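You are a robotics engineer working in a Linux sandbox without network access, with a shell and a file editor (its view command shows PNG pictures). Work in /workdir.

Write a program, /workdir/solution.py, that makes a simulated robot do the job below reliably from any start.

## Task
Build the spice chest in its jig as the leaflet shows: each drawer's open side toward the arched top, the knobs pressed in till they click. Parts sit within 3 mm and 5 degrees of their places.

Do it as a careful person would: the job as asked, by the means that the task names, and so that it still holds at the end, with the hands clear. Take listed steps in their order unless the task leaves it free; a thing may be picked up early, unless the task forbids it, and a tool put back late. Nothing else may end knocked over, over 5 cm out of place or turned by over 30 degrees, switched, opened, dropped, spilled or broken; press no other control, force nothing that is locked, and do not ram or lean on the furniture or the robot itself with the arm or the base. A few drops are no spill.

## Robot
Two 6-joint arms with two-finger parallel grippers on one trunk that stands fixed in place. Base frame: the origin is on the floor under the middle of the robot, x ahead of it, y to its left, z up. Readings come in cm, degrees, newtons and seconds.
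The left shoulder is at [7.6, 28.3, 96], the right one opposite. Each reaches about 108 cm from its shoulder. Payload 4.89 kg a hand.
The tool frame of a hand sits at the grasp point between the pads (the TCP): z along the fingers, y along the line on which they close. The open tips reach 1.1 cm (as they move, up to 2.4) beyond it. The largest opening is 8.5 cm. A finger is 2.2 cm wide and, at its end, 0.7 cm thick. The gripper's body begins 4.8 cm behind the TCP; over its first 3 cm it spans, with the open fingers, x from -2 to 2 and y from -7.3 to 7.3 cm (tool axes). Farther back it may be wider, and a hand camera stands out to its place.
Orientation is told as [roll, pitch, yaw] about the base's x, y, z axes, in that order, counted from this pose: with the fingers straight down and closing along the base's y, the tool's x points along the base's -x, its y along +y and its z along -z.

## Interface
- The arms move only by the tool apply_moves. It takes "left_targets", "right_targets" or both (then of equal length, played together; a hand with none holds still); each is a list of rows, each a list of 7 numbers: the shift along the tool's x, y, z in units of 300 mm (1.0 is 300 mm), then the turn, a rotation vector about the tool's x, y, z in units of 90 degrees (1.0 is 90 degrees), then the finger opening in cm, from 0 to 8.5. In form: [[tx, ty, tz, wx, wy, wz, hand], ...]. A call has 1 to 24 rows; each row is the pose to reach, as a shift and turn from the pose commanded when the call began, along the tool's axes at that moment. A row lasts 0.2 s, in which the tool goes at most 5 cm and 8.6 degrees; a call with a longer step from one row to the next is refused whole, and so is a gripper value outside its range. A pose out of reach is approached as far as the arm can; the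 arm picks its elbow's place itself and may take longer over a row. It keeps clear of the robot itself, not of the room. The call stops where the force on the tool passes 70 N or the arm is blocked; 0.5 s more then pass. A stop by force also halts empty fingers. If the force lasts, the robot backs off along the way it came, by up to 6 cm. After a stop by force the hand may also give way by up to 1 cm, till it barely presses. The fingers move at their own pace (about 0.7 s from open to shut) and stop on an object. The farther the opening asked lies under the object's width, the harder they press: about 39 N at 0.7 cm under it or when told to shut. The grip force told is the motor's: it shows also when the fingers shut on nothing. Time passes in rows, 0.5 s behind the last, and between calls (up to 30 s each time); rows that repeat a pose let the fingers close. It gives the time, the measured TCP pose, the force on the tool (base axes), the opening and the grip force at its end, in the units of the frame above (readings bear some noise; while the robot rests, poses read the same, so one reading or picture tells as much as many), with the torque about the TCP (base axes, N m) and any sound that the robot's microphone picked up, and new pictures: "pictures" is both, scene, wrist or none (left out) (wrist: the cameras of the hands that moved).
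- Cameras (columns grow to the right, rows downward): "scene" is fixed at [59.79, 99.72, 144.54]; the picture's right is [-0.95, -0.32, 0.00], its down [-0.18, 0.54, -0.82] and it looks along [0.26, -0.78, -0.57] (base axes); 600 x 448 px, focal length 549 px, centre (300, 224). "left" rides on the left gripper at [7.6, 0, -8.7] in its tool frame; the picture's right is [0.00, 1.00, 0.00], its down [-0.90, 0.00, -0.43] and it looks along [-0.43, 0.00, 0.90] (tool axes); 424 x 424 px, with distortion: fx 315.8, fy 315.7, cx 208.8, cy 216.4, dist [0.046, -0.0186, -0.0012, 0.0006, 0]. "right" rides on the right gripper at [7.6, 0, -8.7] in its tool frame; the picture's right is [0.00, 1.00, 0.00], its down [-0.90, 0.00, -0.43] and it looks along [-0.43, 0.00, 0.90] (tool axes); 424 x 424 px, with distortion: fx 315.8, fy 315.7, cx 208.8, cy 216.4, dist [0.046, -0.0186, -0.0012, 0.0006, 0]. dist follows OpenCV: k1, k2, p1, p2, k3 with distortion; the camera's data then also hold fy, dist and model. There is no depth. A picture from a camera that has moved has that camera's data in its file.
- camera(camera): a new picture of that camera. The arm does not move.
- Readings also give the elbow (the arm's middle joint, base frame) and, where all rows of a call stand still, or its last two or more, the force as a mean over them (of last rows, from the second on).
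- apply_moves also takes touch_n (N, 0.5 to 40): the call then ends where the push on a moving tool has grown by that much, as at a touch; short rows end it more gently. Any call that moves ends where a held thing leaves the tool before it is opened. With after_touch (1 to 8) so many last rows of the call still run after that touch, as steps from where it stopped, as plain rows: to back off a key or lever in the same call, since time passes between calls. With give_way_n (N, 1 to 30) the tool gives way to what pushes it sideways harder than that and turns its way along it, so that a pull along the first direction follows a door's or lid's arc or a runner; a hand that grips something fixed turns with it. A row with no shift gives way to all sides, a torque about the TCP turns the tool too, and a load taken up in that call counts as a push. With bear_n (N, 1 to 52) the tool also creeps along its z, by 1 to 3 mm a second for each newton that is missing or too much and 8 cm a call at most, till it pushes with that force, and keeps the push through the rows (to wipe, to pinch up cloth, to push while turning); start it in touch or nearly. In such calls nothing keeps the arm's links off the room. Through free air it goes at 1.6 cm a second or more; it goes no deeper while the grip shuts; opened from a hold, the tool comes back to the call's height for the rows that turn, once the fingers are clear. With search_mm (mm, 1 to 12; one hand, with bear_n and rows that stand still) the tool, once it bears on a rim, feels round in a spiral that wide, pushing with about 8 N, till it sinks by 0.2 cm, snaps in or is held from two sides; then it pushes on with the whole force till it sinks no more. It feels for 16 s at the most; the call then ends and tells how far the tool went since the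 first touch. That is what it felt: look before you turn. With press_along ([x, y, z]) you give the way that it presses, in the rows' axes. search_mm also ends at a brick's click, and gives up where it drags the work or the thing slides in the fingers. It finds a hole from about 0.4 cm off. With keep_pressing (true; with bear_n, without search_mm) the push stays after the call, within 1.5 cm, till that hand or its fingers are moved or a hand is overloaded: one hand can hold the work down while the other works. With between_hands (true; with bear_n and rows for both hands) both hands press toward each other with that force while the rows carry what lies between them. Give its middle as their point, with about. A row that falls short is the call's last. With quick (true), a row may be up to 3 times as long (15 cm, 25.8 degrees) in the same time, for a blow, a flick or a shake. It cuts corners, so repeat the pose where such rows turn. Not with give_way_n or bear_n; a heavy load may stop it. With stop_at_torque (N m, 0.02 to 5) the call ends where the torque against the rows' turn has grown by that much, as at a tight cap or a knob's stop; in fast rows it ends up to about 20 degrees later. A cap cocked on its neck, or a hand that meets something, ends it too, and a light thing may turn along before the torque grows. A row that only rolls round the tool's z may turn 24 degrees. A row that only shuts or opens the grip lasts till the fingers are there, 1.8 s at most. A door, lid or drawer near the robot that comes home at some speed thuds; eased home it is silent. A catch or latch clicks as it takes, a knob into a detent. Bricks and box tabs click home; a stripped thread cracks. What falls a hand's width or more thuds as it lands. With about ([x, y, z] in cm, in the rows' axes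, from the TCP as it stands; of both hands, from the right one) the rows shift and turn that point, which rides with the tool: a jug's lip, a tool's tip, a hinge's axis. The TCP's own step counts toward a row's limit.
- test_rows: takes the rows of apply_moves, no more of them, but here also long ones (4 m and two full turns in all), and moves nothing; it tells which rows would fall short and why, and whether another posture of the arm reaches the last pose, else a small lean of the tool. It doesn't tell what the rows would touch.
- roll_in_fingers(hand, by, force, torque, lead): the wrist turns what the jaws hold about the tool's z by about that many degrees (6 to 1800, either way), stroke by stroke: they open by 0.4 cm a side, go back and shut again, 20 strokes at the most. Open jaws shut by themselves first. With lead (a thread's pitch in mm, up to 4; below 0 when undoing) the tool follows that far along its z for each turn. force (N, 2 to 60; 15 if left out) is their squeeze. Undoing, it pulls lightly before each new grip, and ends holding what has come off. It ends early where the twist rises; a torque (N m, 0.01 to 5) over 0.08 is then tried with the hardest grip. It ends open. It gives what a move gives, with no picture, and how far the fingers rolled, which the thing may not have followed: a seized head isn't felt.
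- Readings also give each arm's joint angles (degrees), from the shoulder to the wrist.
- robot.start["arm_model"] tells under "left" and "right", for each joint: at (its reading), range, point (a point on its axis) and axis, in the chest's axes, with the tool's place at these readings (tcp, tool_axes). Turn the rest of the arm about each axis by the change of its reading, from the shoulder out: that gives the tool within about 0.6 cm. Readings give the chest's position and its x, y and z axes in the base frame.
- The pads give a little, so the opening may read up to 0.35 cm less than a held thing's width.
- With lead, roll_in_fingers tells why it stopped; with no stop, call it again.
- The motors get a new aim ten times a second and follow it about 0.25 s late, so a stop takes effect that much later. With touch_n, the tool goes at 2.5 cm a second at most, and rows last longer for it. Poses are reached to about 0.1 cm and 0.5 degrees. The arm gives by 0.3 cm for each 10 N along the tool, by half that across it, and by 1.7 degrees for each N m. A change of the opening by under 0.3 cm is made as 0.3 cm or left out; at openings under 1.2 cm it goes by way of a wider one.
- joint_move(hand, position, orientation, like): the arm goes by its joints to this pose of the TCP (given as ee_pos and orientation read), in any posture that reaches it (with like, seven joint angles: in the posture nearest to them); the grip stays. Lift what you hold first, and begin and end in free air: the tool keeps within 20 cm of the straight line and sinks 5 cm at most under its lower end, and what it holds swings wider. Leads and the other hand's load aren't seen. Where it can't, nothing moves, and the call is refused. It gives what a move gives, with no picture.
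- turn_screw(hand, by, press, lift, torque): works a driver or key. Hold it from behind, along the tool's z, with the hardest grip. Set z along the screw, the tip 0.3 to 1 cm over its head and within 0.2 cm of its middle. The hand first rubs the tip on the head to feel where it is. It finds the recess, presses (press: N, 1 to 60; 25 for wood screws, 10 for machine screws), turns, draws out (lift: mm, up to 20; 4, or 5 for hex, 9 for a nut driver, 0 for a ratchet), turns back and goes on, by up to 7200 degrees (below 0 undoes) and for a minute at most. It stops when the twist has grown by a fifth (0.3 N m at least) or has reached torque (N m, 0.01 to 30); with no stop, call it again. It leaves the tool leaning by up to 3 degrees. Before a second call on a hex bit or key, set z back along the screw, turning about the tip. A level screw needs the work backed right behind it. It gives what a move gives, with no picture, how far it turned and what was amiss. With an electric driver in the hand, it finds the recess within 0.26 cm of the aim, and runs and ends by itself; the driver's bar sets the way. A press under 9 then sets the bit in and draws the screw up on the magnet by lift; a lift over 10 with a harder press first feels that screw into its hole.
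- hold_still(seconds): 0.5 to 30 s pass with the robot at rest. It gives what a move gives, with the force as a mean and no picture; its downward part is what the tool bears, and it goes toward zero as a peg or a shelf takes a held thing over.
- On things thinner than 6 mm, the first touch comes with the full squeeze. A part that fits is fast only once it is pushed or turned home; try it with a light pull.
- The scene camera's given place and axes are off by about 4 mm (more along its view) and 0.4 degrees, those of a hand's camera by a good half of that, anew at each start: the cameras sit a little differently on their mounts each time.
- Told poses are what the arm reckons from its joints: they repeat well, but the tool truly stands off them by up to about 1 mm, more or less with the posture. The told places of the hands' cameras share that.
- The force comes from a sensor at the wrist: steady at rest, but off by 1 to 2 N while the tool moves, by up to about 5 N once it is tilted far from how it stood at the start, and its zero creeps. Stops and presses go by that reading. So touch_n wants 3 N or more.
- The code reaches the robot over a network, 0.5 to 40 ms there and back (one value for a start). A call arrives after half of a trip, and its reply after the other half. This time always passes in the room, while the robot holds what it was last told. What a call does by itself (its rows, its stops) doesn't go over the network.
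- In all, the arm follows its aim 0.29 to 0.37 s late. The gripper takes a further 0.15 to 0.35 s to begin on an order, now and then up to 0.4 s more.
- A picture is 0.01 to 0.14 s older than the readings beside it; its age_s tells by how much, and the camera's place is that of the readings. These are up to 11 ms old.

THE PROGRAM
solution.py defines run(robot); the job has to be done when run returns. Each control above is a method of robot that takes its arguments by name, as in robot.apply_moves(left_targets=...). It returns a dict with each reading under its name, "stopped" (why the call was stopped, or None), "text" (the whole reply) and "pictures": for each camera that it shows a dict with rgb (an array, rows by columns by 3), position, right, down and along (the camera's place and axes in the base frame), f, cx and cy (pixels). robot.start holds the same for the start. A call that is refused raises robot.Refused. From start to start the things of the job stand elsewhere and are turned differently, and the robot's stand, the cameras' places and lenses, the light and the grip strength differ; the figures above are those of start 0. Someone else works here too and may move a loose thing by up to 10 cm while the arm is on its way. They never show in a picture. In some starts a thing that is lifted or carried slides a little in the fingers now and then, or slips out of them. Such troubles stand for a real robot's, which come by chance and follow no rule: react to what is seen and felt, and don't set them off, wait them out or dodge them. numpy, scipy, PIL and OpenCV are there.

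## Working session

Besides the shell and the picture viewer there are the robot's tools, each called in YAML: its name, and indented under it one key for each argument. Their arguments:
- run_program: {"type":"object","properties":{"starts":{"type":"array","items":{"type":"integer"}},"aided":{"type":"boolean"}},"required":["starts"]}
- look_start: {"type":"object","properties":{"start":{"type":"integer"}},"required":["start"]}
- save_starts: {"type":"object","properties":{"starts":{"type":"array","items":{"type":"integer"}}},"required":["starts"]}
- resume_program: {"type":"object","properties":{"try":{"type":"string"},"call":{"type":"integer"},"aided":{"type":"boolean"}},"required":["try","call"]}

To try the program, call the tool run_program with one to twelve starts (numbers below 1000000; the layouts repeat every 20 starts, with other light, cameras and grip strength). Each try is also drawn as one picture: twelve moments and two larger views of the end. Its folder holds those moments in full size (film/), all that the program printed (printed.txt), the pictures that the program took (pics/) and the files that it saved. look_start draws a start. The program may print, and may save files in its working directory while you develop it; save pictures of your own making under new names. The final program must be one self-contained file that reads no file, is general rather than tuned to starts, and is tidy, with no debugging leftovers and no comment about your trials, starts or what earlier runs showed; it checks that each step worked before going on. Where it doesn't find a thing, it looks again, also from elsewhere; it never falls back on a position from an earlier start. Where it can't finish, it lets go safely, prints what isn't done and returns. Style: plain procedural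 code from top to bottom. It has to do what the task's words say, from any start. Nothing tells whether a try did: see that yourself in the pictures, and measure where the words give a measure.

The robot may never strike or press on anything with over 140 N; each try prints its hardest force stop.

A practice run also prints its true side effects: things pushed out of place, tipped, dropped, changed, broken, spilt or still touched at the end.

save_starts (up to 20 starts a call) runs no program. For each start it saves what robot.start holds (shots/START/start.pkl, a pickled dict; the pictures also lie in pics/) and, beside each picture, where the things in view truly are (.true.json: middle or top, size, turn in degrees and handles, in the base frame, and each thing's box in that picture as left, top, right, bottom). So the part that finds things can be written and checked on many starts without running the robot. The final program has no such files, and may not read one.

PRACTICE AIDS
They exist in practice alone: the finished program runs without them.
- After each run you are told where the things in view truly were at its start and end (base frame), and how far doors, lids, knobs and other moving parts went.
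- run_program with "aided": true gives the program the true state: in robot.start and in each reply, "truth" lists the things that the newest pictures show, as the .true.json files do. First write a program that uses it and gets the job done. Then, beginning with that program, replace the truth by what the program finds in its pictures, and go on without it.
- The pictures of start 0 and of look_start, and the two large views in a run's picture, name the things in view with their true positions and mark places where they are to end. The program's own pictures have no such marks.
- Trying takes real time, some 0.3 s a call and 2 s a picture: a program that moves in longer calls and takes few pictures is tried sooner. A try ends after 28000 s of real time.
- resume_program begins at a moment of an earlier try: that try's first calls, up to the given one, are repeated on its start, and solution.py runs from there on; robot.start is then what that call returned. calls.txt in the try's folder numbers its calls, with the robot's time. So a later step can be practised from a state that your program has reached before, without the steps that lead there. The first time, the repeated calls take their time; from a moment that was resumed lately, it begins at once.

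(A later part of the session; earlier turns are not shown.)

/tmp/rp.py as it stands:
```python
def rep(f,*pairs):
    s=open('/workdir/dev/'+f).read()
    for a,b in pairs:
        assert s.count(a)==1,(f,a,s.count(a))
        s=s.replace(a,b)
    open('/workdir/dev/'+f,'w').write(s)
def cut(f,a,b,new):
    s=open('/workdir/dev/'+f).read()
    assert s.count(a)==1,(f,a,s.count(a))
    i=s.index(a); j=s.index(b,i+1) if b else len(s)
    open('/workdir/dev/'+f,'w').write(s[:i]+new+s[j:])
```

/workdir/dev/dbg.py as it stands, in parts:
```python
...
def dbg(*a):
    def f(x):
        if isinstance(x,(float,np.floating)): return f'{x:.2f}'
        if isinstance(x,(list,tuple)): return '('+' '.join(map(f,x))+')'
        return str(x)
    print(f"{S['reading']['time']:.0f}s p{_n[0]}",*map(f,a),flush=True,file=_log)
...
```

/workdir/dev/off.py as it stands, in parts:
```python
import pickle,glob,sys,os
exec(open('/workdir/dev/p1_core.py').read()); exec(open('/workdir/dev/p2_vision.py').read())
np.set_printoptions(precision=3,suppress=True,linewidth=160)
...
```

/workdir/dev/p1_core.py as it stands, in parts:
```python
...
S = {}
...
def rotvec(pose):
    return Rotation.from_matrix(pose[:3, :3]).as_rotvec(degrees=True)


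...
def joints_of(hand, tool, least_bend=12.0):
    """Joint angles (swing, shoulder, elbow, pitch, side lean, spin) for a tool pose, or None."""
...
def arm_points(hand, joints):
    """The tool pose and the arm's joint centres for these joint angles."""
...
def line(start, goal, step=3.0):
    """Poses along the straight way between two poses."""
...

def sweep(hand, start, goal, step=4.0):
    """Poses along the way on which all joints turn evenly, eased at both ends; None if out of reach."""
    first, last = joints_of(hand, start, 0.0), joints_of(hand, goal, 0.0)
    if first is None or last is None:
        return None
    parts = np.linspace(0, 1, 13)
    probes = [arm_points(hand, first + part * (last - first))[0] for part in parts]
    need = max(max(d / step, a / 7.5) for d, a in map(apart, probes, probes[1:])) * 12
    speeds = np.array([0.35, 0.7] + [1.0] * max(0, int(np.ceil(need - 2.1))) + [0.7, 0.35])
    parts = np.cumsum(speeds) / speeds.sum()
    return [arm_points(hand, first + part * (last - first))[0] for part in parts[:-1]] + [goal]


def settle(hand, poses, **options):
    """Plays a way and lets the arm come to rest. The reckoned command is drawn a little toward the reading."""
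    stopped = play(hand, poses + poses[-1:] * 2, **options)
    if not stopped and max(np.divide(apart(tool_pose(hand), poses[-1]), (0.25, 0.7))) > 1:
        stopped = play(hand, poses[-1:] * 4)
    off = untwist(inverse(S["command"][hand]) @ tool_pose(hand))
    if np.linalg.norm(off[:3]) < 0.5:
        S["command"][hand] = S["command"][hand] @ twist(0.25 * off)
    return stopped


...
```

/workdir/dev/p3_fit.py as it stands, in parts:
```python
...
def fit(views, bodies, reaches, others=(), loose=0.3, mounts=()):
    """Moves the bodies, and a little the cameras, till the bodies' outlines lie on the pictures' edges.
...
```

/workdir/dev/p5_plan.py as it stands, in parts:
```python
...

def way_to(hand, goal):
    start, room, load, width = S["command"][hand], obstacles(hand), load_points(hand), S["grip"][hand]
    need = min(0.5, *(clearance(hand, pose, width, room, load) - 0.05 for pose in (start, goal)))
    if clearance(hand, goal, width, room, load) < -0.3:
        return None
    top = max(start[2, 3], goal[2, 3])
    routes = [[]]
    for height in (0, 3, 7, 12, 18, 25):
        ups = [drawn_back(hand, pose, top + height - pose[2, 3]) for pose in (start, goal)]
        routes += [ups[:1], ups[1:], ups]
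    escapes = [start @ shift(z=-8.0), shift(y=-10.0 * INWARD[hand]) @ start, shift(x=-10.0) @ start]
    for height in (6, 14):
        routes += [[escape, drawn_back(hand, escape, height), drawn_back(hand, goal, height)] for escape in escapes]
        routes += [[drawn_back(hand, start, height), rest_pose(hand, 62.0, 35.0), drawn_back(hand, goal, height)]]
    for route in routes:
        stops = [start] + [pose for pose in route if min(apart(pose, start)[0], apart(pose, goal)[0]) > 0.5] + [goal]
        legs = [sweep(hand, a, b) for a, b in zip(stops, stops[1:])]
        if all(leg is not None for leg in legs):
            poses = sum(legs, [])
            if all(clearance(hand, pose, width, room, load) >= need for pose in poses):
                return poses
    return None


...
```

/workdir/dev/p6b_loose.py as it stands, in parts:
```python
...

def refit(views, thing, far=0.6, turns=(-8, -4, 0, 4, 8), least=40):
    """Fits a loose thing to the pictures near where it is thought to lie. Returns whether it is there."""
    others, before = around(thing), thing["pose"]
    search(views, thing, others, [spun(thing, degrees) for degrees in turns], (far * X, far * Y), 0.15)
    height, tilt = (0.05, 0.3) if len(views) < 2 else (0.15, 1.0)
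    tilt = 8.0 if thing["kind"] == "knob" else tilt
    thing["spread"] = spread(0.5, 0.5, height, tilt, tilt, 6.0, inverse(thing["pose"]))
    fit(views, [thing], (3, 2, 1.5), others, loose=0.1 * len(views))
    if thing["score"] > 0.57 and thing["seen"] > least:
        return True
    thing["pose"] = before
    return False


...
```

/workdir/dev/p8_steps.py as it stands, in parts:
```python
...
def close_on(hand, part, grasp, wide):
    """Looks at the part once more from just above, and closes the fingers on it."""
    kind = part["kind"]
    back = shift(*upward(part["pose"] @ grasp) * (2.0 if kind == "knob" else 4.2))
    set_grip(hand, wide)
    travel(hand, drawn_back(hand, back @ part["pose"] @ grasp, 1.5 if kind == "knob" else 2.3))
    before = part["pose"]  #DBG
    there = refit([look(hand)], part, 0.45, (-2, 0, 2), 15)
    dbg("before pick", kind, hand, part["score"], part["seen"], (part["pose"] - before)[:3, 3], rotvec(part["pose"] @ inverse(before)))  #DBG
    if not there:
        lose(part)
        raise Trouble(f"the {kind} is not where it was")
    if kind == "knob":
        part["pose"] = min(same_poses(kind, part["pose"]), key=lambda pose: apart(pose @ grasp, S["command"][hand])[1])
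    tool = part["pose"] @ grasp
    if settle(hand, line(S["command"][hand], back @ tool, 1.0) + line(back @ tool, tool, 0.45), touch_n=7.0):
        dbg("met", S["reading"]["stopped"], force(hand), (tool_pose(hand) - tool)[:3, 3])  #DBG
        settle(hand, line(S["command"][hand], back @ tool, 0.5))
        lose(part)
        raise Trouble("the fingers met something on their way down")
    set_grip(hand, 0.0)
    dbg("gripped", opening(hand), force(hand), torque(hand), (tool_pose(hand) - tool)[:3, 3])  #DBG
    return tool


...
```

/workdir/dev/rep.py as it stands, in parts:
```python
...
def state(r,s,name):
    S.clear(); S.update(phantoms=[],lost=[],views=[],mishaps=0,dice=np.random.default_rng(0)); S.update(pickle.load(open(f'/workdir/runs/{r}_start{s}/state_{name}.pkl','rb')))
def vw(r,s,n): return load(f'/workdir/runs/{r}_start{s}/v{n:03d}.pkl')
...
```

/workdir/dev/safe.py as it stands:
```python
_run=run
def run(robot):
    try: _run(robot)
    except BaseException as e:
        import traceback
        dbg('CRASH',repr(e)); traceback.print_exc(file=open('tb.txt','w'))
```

View /tmp/a.png

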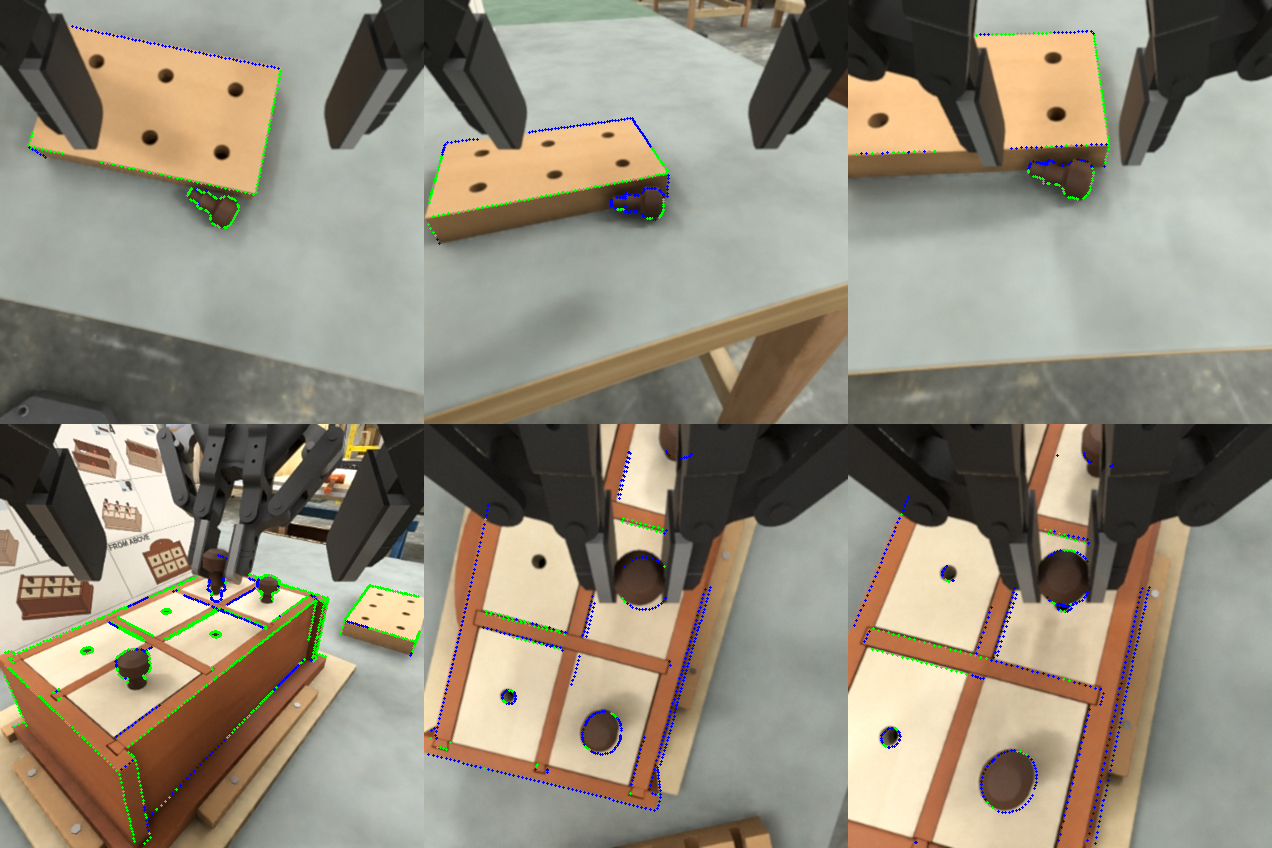

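```bash
cd /workdir/dev; cat p2_vision.py p3_fit.py p6_survey.py
```

```text
# ---------------------------------------------------------------- cameras

def make_view(name, picture):
    """A picture with its lens and its camera's told pose (x right, y down, z along the view)."""
    told = shift(*picture["position"])
    told[:3, :3] = Rotation.from_matrix(np.array([picture[k] for k in ("right", "down", "along")]).T).as_matrix()
    return {"name": name, "rgb": np.asarray(picture["rgb"], np.float32), "told": told, "nudge": np.eye(4),
            "lens": np.array([[picture["f"], 0, picture["cx"] - 0.5],
                              [0, picture.get("fy", picture["f"]), picture["cy"] - 0.5], [0, 0, 1.0]]),
            "dist": np.array(picture.get("dist", np.zeros(5)), float), "blockers": [], "slopes": {}}


def camera_pose(view):
    return view["told"] @ view["nudge"] @ S["mount"][view["name"]]


def to_pixels(view, local):
    """Pixel places of points that are given in the camera's own axes."""
    depth = np.maximum(local[..., 2], 1e-3)
    x, y = np.clip(local[..., 0] / depth, -1.6, 1.6), np.clip(local[..., 1] / depth, -1.6, 1.6)
    k1, k2, p1, p2, k3 = view["dist"]
    r2 = x * x + y * y
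    bend = 1 + r2 * (k1 + r2 * (k2 + r2 * k3))
    u = x * bend + 2 * p1 * x * y + p2 * (r2 + 2 * x * x)
    v = y * bend + p1 * (r2 + 2 * y * y) + 2 * p2 * x * y
    lens = view["lens"]
    return np.stack([lens[0, 0] * u + lens[0, 2], lens[1, 1] * v + lens[1, 2]], -1)


def project(view, points):
    return to_pixels(view, carry(inverse(camera_pose(view)), points))


def rays(view, pixels):
    flat = cv2.undistortPoints(np.asarray(pixels, float).reshape(-1, 1, 2), view["lens"], view["dist"]).reshape(-1, 2)
    return np.c_[flat, np.ones(len(flat))] @ camera_pose(view)[:3, :3].T


def on_level(view, pixels, height):
    """Where the pixels' rays meet a level plane."""
    origin, ways = camera_pose(view)[:3, 3], rays(view, pixels)
    return origin + ways * ((height - origin[2]) / np.minimum(ways[:, 2], -1e-3))[:, None]


def sample(image, pixels):
    pixels = np.asarray(pixels, np.float32)
    x = np.clip(pixels[..., 0], 0, image.shape[1] - 1.001)
    y = np.clip(pixels[..., 1], 0, image.shape[0] - 1.001)
    i, j = y.astype(int), x.astype(int)
    a, b = y - i, x - j
    if image.ndim == 3:
        a, b = a[..., None], b[..., None]
    return (image[i, j] * (1 - b) + image[i, j + 1] * b) * (1 - a) + (image[i + 1, j] * (1 - b) + image[i + 1, j + 1] * b) * a


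# ---------------------------------------------------------------- fitting shapes to pictures

# Colour weights (red, green, blue) under which one side of an edge is the brighter.
BRIGHT, DARK, EITHER, UNUSED = (0.5, 0.3, 0.2), (0.0, -0.6, -0.4), (0.0,) * 3, (np.nan,) * 3
REDDER, DEEPER, CREAMER, BROWNER = (1.0, -0.7, -0.1), (0.5, -1.0, 0.0), (1.0, 0.0, -0.7), (1.0, -1.0, -0.3)


def box(low, high, pose=np.eye(4)):
    """A box as (pose of its middle, half sizes)."""
    low, high = np.minimum(low, high).astype(float), np.maximum(low, high).astype(float)
    return pose @ shift(*(low + high) / 2), (high - low) / 2


def tip_reach(width):
    """How far the finger tips stand beyond the TCP at this opening."""
    return np.sqrt(5.715 ** 2 - (width / 2 - 0.6) ** 2) - 3.3


def hand_boxes(tool, width):
    tip = tip_reach(width)
    boxes = [box((-2.0, -7.3, -7.8), (2.0, 7.3, -4.8), tool), box((-4.2, -4.2, -28.0), (4.2, 4.2, -7.8), tool)]
    for side in (1, -1):
        boxes.append(box((-1.15, side * width / 2, tip - 4.0), (1.15, side * (width / 2 + 0.8), tip), tool))
        boxes.append(box((-1.5, side * (width / 2 + 0.5), -4.8), (1.5, side * (width / 2 + 2.6), tip - 2.2), tool))
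    return boxes


def hidden(origin, points, boxes, margin):
    """Which points are screened from the origin by one of the boxes."""
    screened, batch = np.zeros(len(points), bool), max(1, 20000 // (len(points) + 1))
    for first in range(0, len(boxes), batch):
        poses, halves = (np.array(column) for column in zip(*boxes[first:first + batch]))
        start = (origin - poses[:, None, :3, 3]) @ poses[:, :3, :3]
        way = (points - origin) @ poses[:, :3, :3] + 1e-9
        a, b = (-halves[:, None] - margin - start) / way, (halves[:, None] + margin - start) / way
        enter, leave = np.minimum(a, b).max(2), np.maximum(a, b).min(2)
        screened |= ((enter < leave) & (enter < 1) & (leave > 0)).any(0)
    return screened


def edge(start, end, face, beside, crease, outline, gap=0.3):
    """Points along an edge between two faces, which are given by their normals.

    Each row holds the point, the edge's direction, both normals and two sets of colour weights: under the
    first the first face is brighter than the second, under the other the body is brighter than what is behind it.
    """
    way = np.subtract(end, start, dtype=float)
    length = np.linalg.norm(way)
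    inset = min(0.15, length * 0.35)
    return np.array([[*(start + way * at / length), *(way / length), *face, *beside, *crease, *outline]
                     for at in np.linspace(inset, length - inset, max(2, int(length / gap) + 1))])


def rim(corners, face, crease, outline, gap=0.3):
    """The edges of a face with square corners to its neighbours; they run counterclockwise round its material."""
    corners = np.asarray(corners, float)
    return np.vstack([edge(a, b, face, np.cross(unit(b - a), face), crease, outline, gap)
                      for a, b in zip(corners, np.roll(corners, -1, 0))])


def oblong(x0, x1, y0, y1, z):
    return [(x0, y0, z), (x1, y0, z), (x1, y1, z), (x0, y1, z)]


def boxes_of(bodies):
    return [(body["pose"] @ pose, half) for body in bodies for pose, half in body["boxes"]]


def outline_of(view, body, screens):
    """The body's edge points that show: their numbers, pixels, directions across the edge and colour weights."""
    pose, edges = body["pose"], body["edges"]
    camera = camera_pose(view)
    points = carry(pose, edges[:, :3])
    along, face, beside = (edges[:, k:k + 3] @ pose[:3, :3].T for k in (3, 6, 9))
    sight = camera[:3, 3] - points
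    sight /= np.linalg.norm(sight, axis=1)[:, None]
    first, second = (sight * face).sum(1), (sight * beside).sum(1)
    crease = np.minimum(first, second) > 0.1
    colours = np.where(crease[:, None], edges[:, 12:15], edges[:, 15:18])
    pixels = project(view, points)
    size = np.array(view["rgb"].shape[1::-1])
    index = np.flatnonzero(~np.isnan(colours[:, 0]) & (crease | (first * second < 0)) & (-sight @ camera[:3, 2] > 0.5)
                           & (np.abs((sight * along).sum(1)) < 0.97) & np.all((pixels > 4) & (pixels < size - 5), 1))
    beyond = points - 5.0 * sight * (body["kind"] == "knob")
    for ends, boxes, margin in ((beyond, boxes_of([body]), -0.04), (beyond, view["blockers"], 0.08), (points, screens, 0.08)):
        index = index[~hidden(camera[:3, 3], ends[index], boxes, margin)]
    inward = np.where(crease[:, None], -beside + face * (face * beside).sum(1)[:, None], -face - beside)[index]
    points, pixels = points[index], pixels[index]
    tangent = project(view, points + 0.02 * along[index]) - pixels
    across = tangent[:, ::-1] * (1, -1) / np.linalg.norm(tangent, axis=1)[:, None]
    across *= np.sign(((project(view, points + 0.02 * inward) - pixels) * across).sum(1))[:, None]
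    return index, pixels, across, colours[index]


def contrast(slope, colours):
    """The strength of colour steps under each point's weights; without weights, any step counts."""
    return np.where(colours.any(-1), (slope * colours).sum(-1), np.linalg.norm(slope, axis=-1) * 0.6)


def find_edges(view, body, screens, reach):
    """Looks across each visible edge point for its edge in the picture."""
    index, pixels, across, colours = outline_of(view, body, screens)
    offsets = np.arange(-reach - 2.5, reach + 2.51, 0.5)
    spots = pixels[:, None] + offsets[None, :, None] * across[:, None]
    profile = sum(sample(view["rgb"], spots + side * across[:, None, ::-1] * (1, -1)) for side in (-1.2, 0, 1.2)) / 3
    strength = contrast((profile[:, 3:-1] - profile[:, 1:-3]) * 0.6 + (profile[:, 4:] - profile[:, :-4]) * 0.3, colours[:, None])
    offsets = offsets[2:-2]
    peak = (strength[:, 1:-1] >= strength[:, :-2]) & (strength[:, 1:-1] > strength[:, 2:])
    best = 1 + np.argmax(peak * np.sqrt(np.maximum(strength[:, 1:-1], 0)) / (1 + (offsets[1:-1] / reach) ** 2), 1)
    rows = np.arange(len(best))
    low, top, high = (strength[rows, best + k] for k in (-1, 0, 1))
    at = offsets[best] + 0.25 * np.clip((high - low) / np.maximum(2 * top - low - high, 1e-6), -1, 1)
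    weight = peak[rows, best - 1] * np.clip((top - 4.0) / 12.0, 0, 1)
    return index, pixels + at[:, None] * across, across, weight


def slopes(view, point, grain):
    """The picture's change of colour along its rows and columns, blurred by about that many cm at the point."""
    blur = np.clip(np.round(1.4 * grain * view["lens"][0, 0] / np.linalg.norm(point - view["told"][:3, 3])) / 2, 0.5, 6.0)
    if blur not in view["slopes"]:
        soft = cv2.GaussianBlur(view["rgb"], (0, 0), blur)
        view["slopes"][blur] = [cv2.Sobel(soft, -1, *order, scale=0.3 * np.hypot(blur, 1.0)) for order in ((1, 0), (0, 1))]
    return view["slopes"][blur]


def search(views, body, others, poses, spans, grain):
    """Puts the body where most of its edges lie on edges of the pictures, and returns each pose's best score.

    Each of the poses is tried on a grid of that grain, which reaches out both ways along each of the spans.
    """
    steps = [np.outer(np.arange(-count, count + 1) * grain, unit(span)) for span in spans for count in [round(np.linalg.norm(span) / grain)]]
    shifts = np.array([sum(parts) for parts in itertools.product(*steps)])
    screens, scores = boxes_of(others), np.zeros((len(poses), len(shifts)))
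    for view in views:
        images = slopes(view, poses[0][:3, 3], grain)
        for pose, row in zip(poses, scores):
            index, _, across, colours = outline_of(view, dict(body, pose=pose), screens)
            if len(index):
                spots = project(view, carry(pose, body["edges"][index, :3]) + shifts[:, None]).astype(np.float32)
                slope = sum(cv2.remap(image, spots, None, cv2.INTER_LINEAR) * across[:, k, None] for k, image in enumerate(images))
                strength = np.maximum(contrast(slope, colours), 0)
                sight = unit(carry(inverse(pose), view["told"][:3, 3]))
                row += (strength / (strength + 15.0) - 0.25) @ np.linalg.norm(np.cross(body["edges"][index, 3:6], sight), axis=1)
    best, where = np.unravel_index(np.argmax(scores), scores.shape)
    body["pose"] = shift(*shifts[where]) @ poses[best]
    return scores.max(1)


def spread(x, y, z, roll, pitch, yaw, axes=np.eye(4)):
    """Weights that let a pose stray by about so much along and about the given axes."""
    both = np.kron(np.eye(2), axes[:3, :3])
    return both @ np.diag(np.array([x, y, z, *np.radians([roll, pitch, yaw])]) ** -2.0) @ both.T


def share(hits):
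    return hits[:, 0].sum() / max(hits[:, 1].sum(), 1)


def fit(views, bodies, reaches, others=(), loose=0.3, mounts=()):
    """Moves the bodies, and a little the cameras, till the bodies' outlines lie on the pictures' edges.

    A body's "spread" says how far it may stray, in its own axes, from where it was at first. Each body
    gets a "score": the share of its visible outline that has found an edge close by. Its "hits" count,
    for each outline point, the pictures in which it found one and those in which it showed.
    """
    blocks = [(body, "pose", body["pose"], body["spread"]) for body in bodies]
    blocks += [(view, "nudge", np.eye(4), spread(0.1, 0.1, 0.1, 0.15, 0.15, 0.15) / loose ** 2) for view in views]
    blocks += [(S["mount"], name, np.eye(4), spread(0.25, 0.25, 0.3, 0.3, 0.3, 0.3)) for name in mounts]
    for reach in reaches:
        screens = [boxes_of([other for other in (*bodies, *others) if other is not body]) for body in bodies]
        found = [(v, b, find_edges(view, body, screens[b], reach)) for v, view in enumerate(views) for b, body in enumerate(bodies)]
        for _ in range(3):
            matrix = block_diag(*[block[3] for block in blocks])
            pull = -matrix @ np.concatenate([untwist(inverse(first) @ owner[key]) for owner, key, first, _ in blocks])
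            for body in bodies:
                body["hits"] = np.zeros((len(body["edges"]), 2))
            for v, b, (index, targets, across, weight) in found:
                if not len(index):
                    continue
                view, body = views[v], bodies[b]
                relative = inverse(camera_pose(view)) @ body["pose"]
                own = body["edges"][index, :3]
                local = carry(relative, own)
                pixels = to_pixels(view, local)
                miss = ((targets - pixels) * across).sum(1)
                gradient = np.stack([((to_pixels(view, local + 1e-3 * e) - pixels) * across).sum(1) * 1e3 for e in np.eye(3)], 1)
                turned = gradient @ relative[:3, :3]
                by_camera = -np.c_[gradient, np.cross(local, gradient)]
                parts = [(b, np.c_[turned, np.cross(own, turned)]), (len(bodies) + v, by_camera)]
                if view["name"] in mounts:
                    parts.append((len(bodies) + len(views) + mounts.index(view["name"]), by_camera))
                columns = np.concatenate([np.arange(6) + 6 * k for k, _ in parts])
                jacobian = np.hstack([part for _, part in parts])
                trust = 2.0 * weight / (1 + (miss / max(0.35, 0.3 * reach)) ** 2) ** 2 / max(1.0, reach / 2) ** 2
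                matrix[np.ix_(columns, columns)] += jacobian.T @ (jacobian * trust[:, None])
                pull[columns] += jacobian.T @ (miss * trust)
                body["hits"][index] += np.c_[(np.abs(miss) < np.maximum(0.8, 22.0 / local[:, 2])) & (weight > 0.1), np.ones(len(index))]
            for (owner, key, _, _), step in zip(blocks, np.linalg.solve(matrix, pull).reshape(-1, 6)):
                owner[key] = owner[key] @ twist(step)
    for body in bodies:
        body["score"], body["seen"] = share(body["hits"]), body["hits"][:, 1].sum()


# ---------------------------------------------------------------- finding the jig, the rack and the leaflet

BENCH = 74.0
MAP_STEP, MAP_X, MAP_Y = 0.25, (54.0, 122.0), (-72.0, 76.0)


def map_points(height):
    xs, ys = np.arange(*MAP_X, MAP_STEP), np.arange(*MAP_Y, MAP_STEP)
    return np.stack([*np.meshgrid(xs, ys, indexing="ij"), np.zeros((len(xs), len(ys))) + height], -1)


def visible(view, points, screens=()):
    pixels = project(view, points)
    camera = camera_pose(view)
    inside = np.all((pixels > 2) & (pixels < np.array(view["rgb"].shape[1::-1]) - 3), -1)
    inside &= (points - camera[:3, 3]) @ camera[:3, 2] > 2.0
    inside[inside] = ~hidden(camera[:3, 3], points[inside], [*view["blockers"], *screens], 0.15)
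    return inside, pixels


def tints(view):
    """The picture's colours as multiples of the bench top's colour, which is the commonest one on the bench."""
    if "tints" not in view:
        rgb = cv2.GaussianBlur(view["rgb"], (0, 0), 0.7) + 4.0
        coarse = cv2.blur(rgb, (4, 4))[::4, ::4].reshape(-1, 3)
        rows, columns = np.mgrid[0:rgb.shape[0]:4, 0:rgb.shape[1]:4]
        spots = on_level(view, np.c_[columns.ravel(), rows.ravel()], BENCH)
        coarse = coarse[(spots[:, 0] > 60) & (spots[:, 0] < 104) & (coarse[:, 1] > 75) & (coarse[:, 0] < 1.25 * coarse[:, 1])]
        hues = np.log(coarse[:, ::2] / coarse[:, 1:2])
        for hue in hues[::40]:
            alike = np.linalg.norm(hues - hue, axis=1) < 0.03
            if alike.sum() > S["bench"][view["name"]][0]:
                S["bench"][view["name"]] = alike.sum(), np.median(coarse[alike], 0)
        view["tints"] = rgb / S["bench"][view["name"]][1]
    return view["tints"]


def shows(view, kind):
    """Where the picture has the colour of this kind of thing."""
    red, green, blue = np.moveaxis(tints(view), 2, 0)
    if kind == "drawer":
        light = red > min(1.27, 235 / S["bench"][view["name"]][1][0])
        return (light | (red > 1.12 * blue)) & (red < 1.23 * green) & (green < 1.3 * blue)
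    if kind == "knob":
        return (green < 0.64) & (red > 1.23 * green) & (red < 1.56 * green)
    glaring = (view["rgb"][..., 0] > 250) & (green < 0.92) & (green > 1.3 * blue)
    if kind == "block":
        return (green > 0.6) & (green > 1.18 * blue) & (red < 1.45 * green) & ~glaring
    return (red > 1.55 * green) & (red > 0.6) | glaring


def level_map(views, kind, height, screens=()):
    """1 where all pictures that see a spot of a level plane show the kind's colour there, else -1; 0 where unseen."""
    points = map_points(height)
    level = np.full(points.shape[:2], 2.0, np.float32)
    for view in views:
        seen, pixels = visible(view, points, screens)
        level[seen] = np.minimum(level[seen], 2 * sample(shows(view, kind).astype(np.float32), pixels[seen]) - 1)
    return level * (level < 2)


def best_match(level, pattern, reach, yaws):
    """The place and turn at which a pattern (a function of x and y) agrees best with a level map."""
    steps = np.arange(-reach, reach + 0.01, MAP_STEP)
    grid = np.stack(np.meshgrid(steps, steps, indexing="ij"), -1)
    best = (-1.0, None)
    for yaw in yaws:
        local = grid @ turn(Z, yaw)[:2, :2]
        kernel = pattern(local[..., 0], local[..., 1]).astype(np.float32)
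        _, score, _, (j, i) = cv2.minMaxLoc(cv2.filter2D(level, -1, kernel / np.abs(kernel).sum(), borderType=cv2.BORDER_CONSTANT))
        if score > best[0]:
            best = score, shift(MAP_X[0] + i * MAP_STEP, MAP_Y[0] + j * MAP_STEP) @ turn(Z, yaw)
    return best


def back_pattern(x, y):
    inside = ((np.abs(x) < 7.9) & (np.abs(y) < 12.95)) | (((x - 7.9) / 4.2) ** 2 + (y / 8.0) ** 2 < 1)
    return np.where(inside, 1.0, -2.0 * ((np.abs(x - 1) < 11.5) & (np.abs(y) < 15.0)))


def rack_pattern(x, y):
    pattern = np.zeros_like(x)
    for slot, kind in enumerate(RACK_ORDER):
        off, beyond = np.abs(x - (slot - 3) * RACK_PITCH), np.abs(y) - BOARDS[kind][0]
        pattern += np.where((off < 0.5) & (beyond < 0), 1.0, -0.4 * ((off < RACK_PITCH / 2) & (beyond < 3)))
    return pattern


def match_rack(views, jig):
    level = level_map(views, "side", BENCH + RACK_FLOOR + 7.4)
    level[np.linalg.norm(map_points(0)[..., :2] - jig[:2, 3], axis=2) < 14] = 0
    score, rack = best_match(level, rack_pattern, 20.0, range(-180, 180, 2))
    return score, lifted(rack, BENCH)


def find_jig_and_rack():
    """Looks over the bench from above till both show."""
    views = []
    for y, yaw in ((8, -15), (38, 0), (-12, -30), (55, 10), (22, 30)):
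        view = look_at("left", (85.0, y, 78.0), 46.0, (yaw,), (25, 35, 45))
        views += [view] if view else []
        if len(views) < 2:
            continue
        jig_score, jig = best_match(level_map(views, "back", BENCH + BACK_TOP), back_pattern, 19.0, range(-180, 180, 4))
        rack_score, rack = match_rack(views, jig)
        dbg("survey", jig_score, jig[:2, 3], heading(jig), rack_score, rack[:2, 3], heading(rack))  #DBG
        if jig_score > 0.6 and rack_score > 0.35:
            return views, lifted(jig, BENCH + BACK_TOP), rack
    raise Trouble("the jig and the rack were not found")


def find_leaflet(views, jig):
    """Finds the white sheet that leans back behind the jig, and books the room that it takes up."""
    lean, white = shift(z=1.3) @ turn(Y, -60.0), (0.2, 0.3, 0.5)
    edges = rim(carry(lean, oblong(0, 29.6, -20.8, 20.8, 0)), lean[:3, 2], white, white, 1.0)
    sheet = {"kind": "leaflet", "edges": edges, "boxes": [], "spread": spread(1.5, 1.5, 0.3, 0.1, 0.5, 3.0)}
    poses = [lifted(jig, -BACK_TOP) @ shift(20, y) @ turn(Z, yaw) for y in range(-18, 19, 6) for yaw in range(-15, 16, 2)]
    search(views, sheet, [], poses, (8 * jig[:3, 0], 3 * jig[:3, 1]), 0.5)
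    fit(views, [sheet], (6, 4, 3, 2), loose=1.0)
    dbg("leaflet", (inverse(jig) @ sheet["pose"])[:3, 3], heading(sheet["pose"]), sheet["score"])  #DBG
    if sheet["score"] < 0.65:
        return False
    S["fixtures"]["leaflet"] = box((-1.6, -21.5, -9.0), (30.2, 21.5, 0.3), sheet["pose"] @ lean)
    S["fixtures"]["stand"] = box((-0.5, -21.5, 0), (24.0, 21.5, 1.5), sheet["pose"])
    return True


def calibrate(hand, back, views):
    """Learns how a hand's camera truly sits, from the back board seen with the wrist turned several ways."""
    middle = back["pose"][:3, 3]
    toward = bearing(hand, middle)
    for turned, distance in ((-85, 28), (-30, 24), (25, 30), (85, 28)):
        view = look_at(hand, middle, distance, (toward + turned,), (25, 35, 45, 55), (0, 20 * np.sign(-turned), 35 * np.sign(-turned)))
        views += [view] if view else []
    fit(views, [back], (12, 10, 8, 6, 5, 4, 3, 2, 2, 1.5), mounts=tuple(sorted({view["name"] for view in views})))
    dbg("calibrate", hand, len(views), back["pose"][:3, 3], rotvec(back["pose"]), back["score"], S["mount"][hand][:3, 3], rotvec(S["mount"][hand]))  #DBG
    return back["score"] > 0.8


def stand_boards(views, rack):
    """Fits the boards to the rack's pictures, each with its slots toward the side that fits better."""
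    boards = [board(kind, rack @ shift((slot - 3) * RACK_PITCH, 0, RACK_FLOOR + BOARDS[kind][2]) @ turn(Z, 90))
              for slot, kind in enumerate(RACK_ORDER)]
    base = {"pose": rack, "boxes": [RACK]}
    for yaws, far, grain in (((-3, -1.5, 0, 1.5, 3), 1.2, 0.18), ((-0.7, 0, 0.7), 0.27, 0.09)):
        for part in boards:
            poses = [part["pose"] @ turn(Z, yaw + flip) for yaw in yaws for flip in (0, 180)]
            search(views, part, [base] + [other for other in boards if other is not part], poses, (0.75 * far * rack[:3, 0], far * rack[:3, 1]), grain)
    fit(views, boards, (3, 2, 1.5), [base])
    dbg("boards", np.array([b["score"] for b in boards]))  #DBG
    return boards


def survey():
    S["fixtures"].update(bench=box((59.5, -130, 0), (200, 130, BENCH)), unseen=box((59.5, -130, 0), (200, 130, BENCH + 11)),
                         leaflet=box((0, -130, -60), (32, 130, 0), shift(96, 0, BENCH) @ turn(Y, -60)))
    views, jig, rack = find_jig_and_rack()
    back = back_board(jig)
    back["spread"] = spread(1.0, 1.0, 0.001, 0.02, 0.02, 3.0)
    fit(views, [back], (8, 6, 4, 3), loose=3.0)
    S["fixtures"]["unseen"] = box((59.5, -130, 0), (200, 130, BENCH + 9))
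    fronts = []
    for y in (0, 12, -12):
        front = look_at("left", carry(back["pose"], (24, y, 8)), 52.0, (0, -20), (48,))
        fronts += [front] if front else []
        if find_leaflet(views + fronts, back["pose"]):
            break
    for view in views:
        view["nudge"] = np.eye(4)
    for hand in ("left", "right"):
        if not calibrate(hand, back, views) and not calibrate(hand, back, views):
            raise Trouble("the cameras do not agree on the back board")
    travel("right", rest_pose("right"))
    back["spread"] = spread(0.01, 0.01, 0.01, 0.01, 0.01, 0.03)
    S["back"] = back
    S["fixtures"].update({name: box(low, high, back["pose"]) for name, (low, high) in JIG.items()})
    views = views[:2]
    for turns, distance in (((-90, 0), 30.0), ((-75, 20), 34.0), ((-100, -30), 38.0)):
        axis = heading(rack) if abs(heading(rack)) < 90 else wrap(heading(rack) + 180)
        close = [look_at("left", carry(rack, (0, 0, 8)), distance, (axis + turned,), (25, 35), (0, -np.sign(turned) * 15)) for turned in turns]
        close = [view for view in close if view]
        views += close
        rack = match_rack(views, jig)[1]
        boards = stand_boards(close, rack)
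        if min(part["score"] for part in boards) > 0.6:
            break
    else:
        raise Trouble("the boards in the rack were not made out")
    S["things"] += boards
    rack[:2, 3] = boards[3]["pose"][:2, 3]
    S["fixtures"]["rack"] = rack @ RACK[0], RACK[1]
```

```bash
cd /workdir/runs; grep -h calibrate 032_start*/log.txt | sed 's/\[ */[/g; s/  */ /g' | cut -d' ' -f3-; cd ../dev; cat > /tmp/t23.py <<'EOF'
exec(open('/workdir/dev/rep.py').read())
state('032','211','15')
for n in (163,164,168,170,172,174):
    v=vw('032','211',n); chest=[dict(S['back']),*map(dict,S['placed'].values())]
    fit([v],chest,(8,6,4,3,2,1.5),loose=2.0)
    print(n,v['name'],v['nudge'][:3,3].round(2),rotvec(v['nudge']).round(2),np.round([c['score'] for c in chest if c['seen']>30],1), v['p'].get('age_s'))
EOF
python3 /tmp/t23.py
```

```text
calibrate left 6 [85.03 16.13 76.33] [-0. -0. 0.03] 0.91 [0.01 -0.07 0.16] [-0.11 0.15 -0.04]
calibrate right 10 [85.11 16.08 76.33] [0.01 -0.01 0.02] 0.94 [0.24 0.16 0.09] [0.08 0.06 -0.06]
calibrate left 6 [84.98 5.93 76.33] [-0. 0. -0.05] 0.95 [-0.05 -0.26 -0.04] [-0.22 -0.04 -0.17]
calibrate right 10 [84.96 5.9 76.33] [-0. 0.01 -0.03] 0.94 [0.17 -0.13 -0.3 ] [-0.01 -0.05 -0.2 ]
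calibrate left 6 [84.89 0.95 76.33] [0.01 -0. -0.06] 0.97 [0.4 -0.11 0.2 ] [-0.04 -0.05 -0.06]
calibrate right 10 [84.93 0.99 76.33] [0.02 -0. -0.01] 0.95 [-0.22 -0.15 0.36] [-0.04 0.08 0.12]
calibrate left 6 [84.95 0.93 76.33] [-0. -0. -0.12] 0.92 [0.16 0. 0.56] [-0.27 -0.05 0.22]
calibrate right 10 [84.91 0.97 76.33] [-0.01 -0. -0.13] 0.92 [0.1 0.12 -0.09] [-0.05 0.14 -0.09]
calibrate left 6 [84.97 5.96 76.33] [-0. -0.01 -0.09] 0.92 [-0.07 0.07 -0.01] [-0.1 0.08 -0.1 ]
calibrate right 10 [85.03 6.03 76.33] [-0. -0.03 -0.09] 0.91 [0.08 -0.24 -0.02] [0.11 -0.19 0.3 ]
calibrate left 6 [84.99 5.99 76.33] [0. -0. -0.11] 0.96 [0.02 -0.02 -0.72] [-0.18 -0.23 -0.1 ]
calibrate right 10 [85.06 5.92 76.33] [0.02 -0. -0.1 ] 0.93 [0.05 -0.07 -0.32] [0.02 0.07 -0.17]
calibrate left 6 [85.03 5.87 76.33] [0. -0. -0.19] 0.96 [0.02 -0.01 0.38] [-0.06 0.13 0.02]
calibrate right 10 [85.03 5.85 76.33] [0. -0.01 -0.19] 0.93 [0.31 0.05 -0.23] [-0.21 -0.25 0.14]
calibrate left 6 [84.99 6.01 76.33] [0.01 -0.01 -0.09] 0.95 [0.05 0.09 -0.09] [-0.09 -0.08 0.13]
calibrate right 10 [85.04 5.97 76.33] [0.01 -0.01 -0.09] 0.94 [0.01 -0.28 0.08] [0.12 -0.19 0.18]
calibrate left 6 [85.04 11.1 76.33] [-0. -0.01 -0.08] 0.95 [0.02 0.08 0. ] [0.13 0.3 -0.12]
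calibrate right 10 [85.12 11.04 76.33] [0. -0.03 -0.08] 0.96 [-0.11 0.11 -0.11] [-0.08 0.14 0.06]
calibrate left 6 [84.93 5.89 76.33] [0. -0. -0.05] 0.96 [0.01 -0.19 -0.05] [0.18 -0.19 0.18]
calibrate right 10 [84.89 5.98 76.33] [0.01 0. 0.08] 0.95 [-0.05 0.09 -0.18] [0.05 -0.03 0.05]
calibrate left 6 [84.97 15.8 76.33] [-0.01 -0. -0.05] 0.93 [-0.2 0.07 -0.22] [0.3 -0.13 0.15]
calibrate right 10 [84.94 15.86 76.33] [-0.01 0. 0.05] 0.95 [0.1 0.19 0.18] [-0.27 0.17 0.07]
calibrate left 6 [85. -3.95 76.33] [0.01 -0. -0.06] 0.98 [0.14 -0.06 0.01] [-0.19 -0.21 -0.04]
calibrate right 10 [85.07 -4.04 76.33] [0.02 -0.01 -0.08] 0.95 [0.12 0.03 0.37] [-0.03 -0.02 -0.01]
163 right [-0.02 -0.01 -0.04] [0.05 0.05 0.1 ] [0.8 1.  1.  0.5 1.  1. ] 0.024
164 right [0.   0.03 0.05] [-0.04 -0.   -0.01] [0.3] 0.03
168 right [-0.07 -0.01 -0.06] [ 0.07 -0.19 -0.03] [1.  1.  0.9 1.  1.  0.8 0.5 0.8] 0.033
170 right [-0.09 -0.04 -0.04] [ 0.09 -0.1  -0.05] [1.  0.9 1.  0.6 0.5 0.5 0.8] 0.05
172 right [-0.08 -0.04 -0.05] [ 0.07 -0.08 -0.08] [1.  0.8 1.  0.5 0.5 0.9] 0.044
174 right [-0.08 -0.04 -0.06] [ 0.01 -0.18 -0.1 ] [1.  1.  0.6 1.  0.8] 0.026
```

```bash
cd /workdir/runs; for d in 02[5-9]_start* 03[0-2]_start*; do grep -h "LOST \|fallen \|find drawer True\|find knob True\|seek " $d/log.txt | sed 's/\[ */[/g; s/  */ /g' | awk -v d=$d '/LOST (drawer|knob)/{k=$4; p=$6" "$7" "$8; t=$1; f=""} /find (drawer|knob) True|fallen drawer/{if(k!="" && ($4==k)) f=$0} /seek/{if(k!=""){sub(/^[^[]*/,"",f); print d,t,k,p,"->",$5,substr(f,1,24); k=""}}'; done
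```

```text
030_start83 544s drawer [70.23 -8.81 94.22] -> True [69.74 -8.83 81.22] 18.8
030_start83 1306s knob [68.91 -9.09 80.74] -> True [69.26 -6.65 74.73] -174
030_start90 500s drawer [81.93 8.34 94.13] -> True [76.9 27.63 82.03] 90.04
030_start91 936s drawer [97.27 -46.82 91.97] -> True [97.37 -46.75 77.62] [-0
030_start91 1449s knob [88.34 -22.68 83.53] -> True [93.42 7.12 76.7 ] -60.1
030_start92 474s drawer [83.16 -8.52 94.16] -> True [89.59 -16.74 73.99] -33
030_start92 984s knob [86.53 -9.75 90.15] -> True [88.19 -18.46 75.1 ] 78.
030_start92 1416s knob [72. 4.54 83.8 -> True [70.55 5.06 75.05] -42.2
030_start94 664s drawer [69.91 -17.7 91.92] -> True [69.02 -17.95 81.23] 68.
030_start94 1181s knob [90.5 -22.06 83.62] -> True [89.69 -20.8 75.03] 131.
030_start95 748s drawer [82.15 13.7 94.22] -> True 
030_start95 1054s knob [70.98 7.42 93.9 -> True [72.07 12.95 75.13] -128
030_start98 454s drawer [84.2 -4.36 93.91] -> True [89.9 -15.21 81.22] -58.
030_start98 1133s knob [73.38 -5.8 96.54] -> True [73.72 -6.15 75.08] 75.6
030_start99 553s drawer [70.87 12.87 92.37] -> True [61.87 14.77 76.43] 85.6
030_start99 986s knob [61.45 -3.23 93.68] -> True [63.53 -3.21 75.09] 149.
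031_start81 856s drawer [83.13 2.47 94.3 -> True [65.95 -1.73 76.47] 143.
031_start81 1347s knob [87.93 -35.76 95.62] -> True [88.07 -36.58 75.12] 79.
031_start82 939s drawer [93.48 -24.78 93.96] -> True [92.09 -33.99 81.27] -61
031_start82 1450s knob [101.17 -45.25 83.84] -> True [100.19 -44.23 75.12] -3
031_start84 840s drawer [83.98 10.71 94.32] -> True [76.85 17.55 82.03] 90.0
031_start84 1820s knob [82.12 -9.89 90.85] -> True [76.9 -11.79 75.13] 47.0
031_start85 704s drawer [92.74 -18.27 94.2 -> True [101.26 -22.21 76.57] -1
031_start85 1217s knob [85.22 -17.18 87.96] -> True [80.08 -22.03 75.11] 58.
031_start88 689s drawer [80.59 -5.22 94.19] -> True [104.69 -18.56 81.11] 13
031_start88 1050s drawer [95.38 -5.26 93.04] -> True [114.12 -20.27 81.18] 13
031_start89 753s drawer [72.61 -0.76 94.31] -> True [87.94 5.24 81.12] [-0.0
031_start89 873s drawer [90.42 -21.12 84.76] -> True [103.52 -24.8 73.91] 26.
031_start93 690s drawer [82.14 -2. 94.64] -> True [77.03 17.48 82.03] 89.8
031_start93 1217s drawer [104.65 -31.62 88.31] -> True [102.43 -40.78 77.46] [-
031_start93 1800s drawer [101.67 -40.48 90.64] -> True [97.51 -33.48 76.4 ] 127
032_start203 528s drawer [68. -42.81 87.64] -> True [67.73 -42.61 81.22] 42.
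032_start203 1378s knob [70.52 -0.04 96.4 -> True [69.87 -1.31 74.73] -178
032_start204 496s drawer [89.19 -28.84 84.35] -> True [89.91 -28.77 81.14] -14
032_start204 904s knob [76.56 -21.04 92.48] -> True [98.39 -14.89 74.97] -10
032_start206 1076s knob [73.79 -15.33 83.14] -> True [87.73 -14.45 74.99] 127
032_start207 561s drawer [88.43 -25.33 88.02] -> True [87.53 -25.62 81.3 ] 54.
032_start207 1389s knob [69.52 -13.75 83.73] -> True [77.61 -13.63 75.17] 171
```

```bash
cd /workdir/dev; cat > /tmp/e1.py <<'EOF'
exec(open('/tmp/rp.py').read())
cut('p1_core.py','def sweep(','def settle','''def sweep(hand, start, goal, straight=False):
    """Poses along the way on which all joints turn evenly, eased at both ends; None if out of reach.

    If straight, the tool turns in the same manner but its grasp point keeps to the straight line.
    """
    first, last = joints_of(hand, start, 0.0), joints_of(hand, goal, 0.0)
    if first is None or last is None:
        return None
    parts = np.linspace(0, 1, 13)
    for _ in range(2):
        poses = np.array([arm_points(hand, first + part * (last - first))[0] for part in parts])
        if straight:
            poses[:, :3, 3] = start[:3, 3] + np.outer(parts, goal[:3, 3] - start[:3, 3])
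        need = sum(max(distance / 3.6, angle / 6.8) for distance, angle in map(apart, poses, poses[1:]))
    return None


''') if 0 else None
cut('p1_core.py','def sweep(','def settle','''def between(start, goal, hand, parts, straight):
    """Poses at these parts of the way on which all joints turn evenly. If straight, the grasp point keeps to the straight line."""
    first, last = joints_of(hand, start, 0.0), joints_of(hand, goal, 0.0)
    poses = np.array([arm_points(hand, first + part * (last - first))[0] for part in parts])
    if straight:
        poses[:, :3, 3] = start[:3, 3] + np.outer(parts, goal[:3, 3] - start[:3, 3])
    return list(poses)


def sweep(hand, start, goal, straight):
    """The rows of such a way, eased at both ends; None if it is out of reach."""
    if joints_of(hand, start, 0.0) is None or joints_of(hand, goal, 0.0) is None:
        return None
    probes = between(start, goal, hand, np.linspace(0, 1, 13), straight)
    joints = [joints_of(hand, pose, 0.0) for pose in probes]
    if straight and (any(angles is None for angles in joints) or np.abs(np.diff(joints, axis=0)).max() > 45.0):
        return None
    need = max(max(distance / 4.0, angle / 7.5) for distance, angle in map(apart, probes, probes[1:])) * 12
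    speeds = np.array([0.35, 0.7] + [1.0] * max(0, int(np.ceil(need - 2.1))) + [0.7, 0.35])
    return between(start, goal, hand, np.cumsum(speeds)[:-1] / speeds.sum(), straight) + [goal]


''')
rep('p5_plan.py',('''def way_to(hand, goal):
''','''def way_to(hand, goal):
    """A free way to the goal, or None. A part is carried low and in straight lines if that can be done."""
'''),('''    for route in routes:
''','''    for straight, route in [(True, route) for route in routes[:10] if load is not None] + [(False, route) for route in routes]:
'''),('sweep(hand, a, b) for','sweep(hand, a, b, straight) for'),
('''>= need for pose in poses):
''','''>= need for pose in poses):
                if load is not None: dbg("carry", S["held"][hand]["kind"], straight, len(route), start[:3, 3], min(p[0, 3] for p in poses), max(p[2, 3] for p in poses), len(poses))  #DBG
'''))
rep('p6b_loose.py',('turns=(-8, -4, 0, 4, 8), least=40):','turns=(-8, -4, 0, 4, 8), least=40, good=0.57):'),('thing["score"] > 0.57 and','thing["score"] > good and'))
rep('p8_steps.py',('(-2, 0, 2), 15)','(-2, 0, 2), 15, min(0.57, 0.7 * part["score"]))'))
EOF
python3 /tmp/e1.py; sh mk.sh safe.py; grep -n "sweep(" p*.py
```

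```text
p1_core.py:208:def sweep(hand, start, goal, straight):
p5_plan.py:103:        legs = [sweep(hand, a, b, straight) for a, b in zip(stops, stops[1:])]
```

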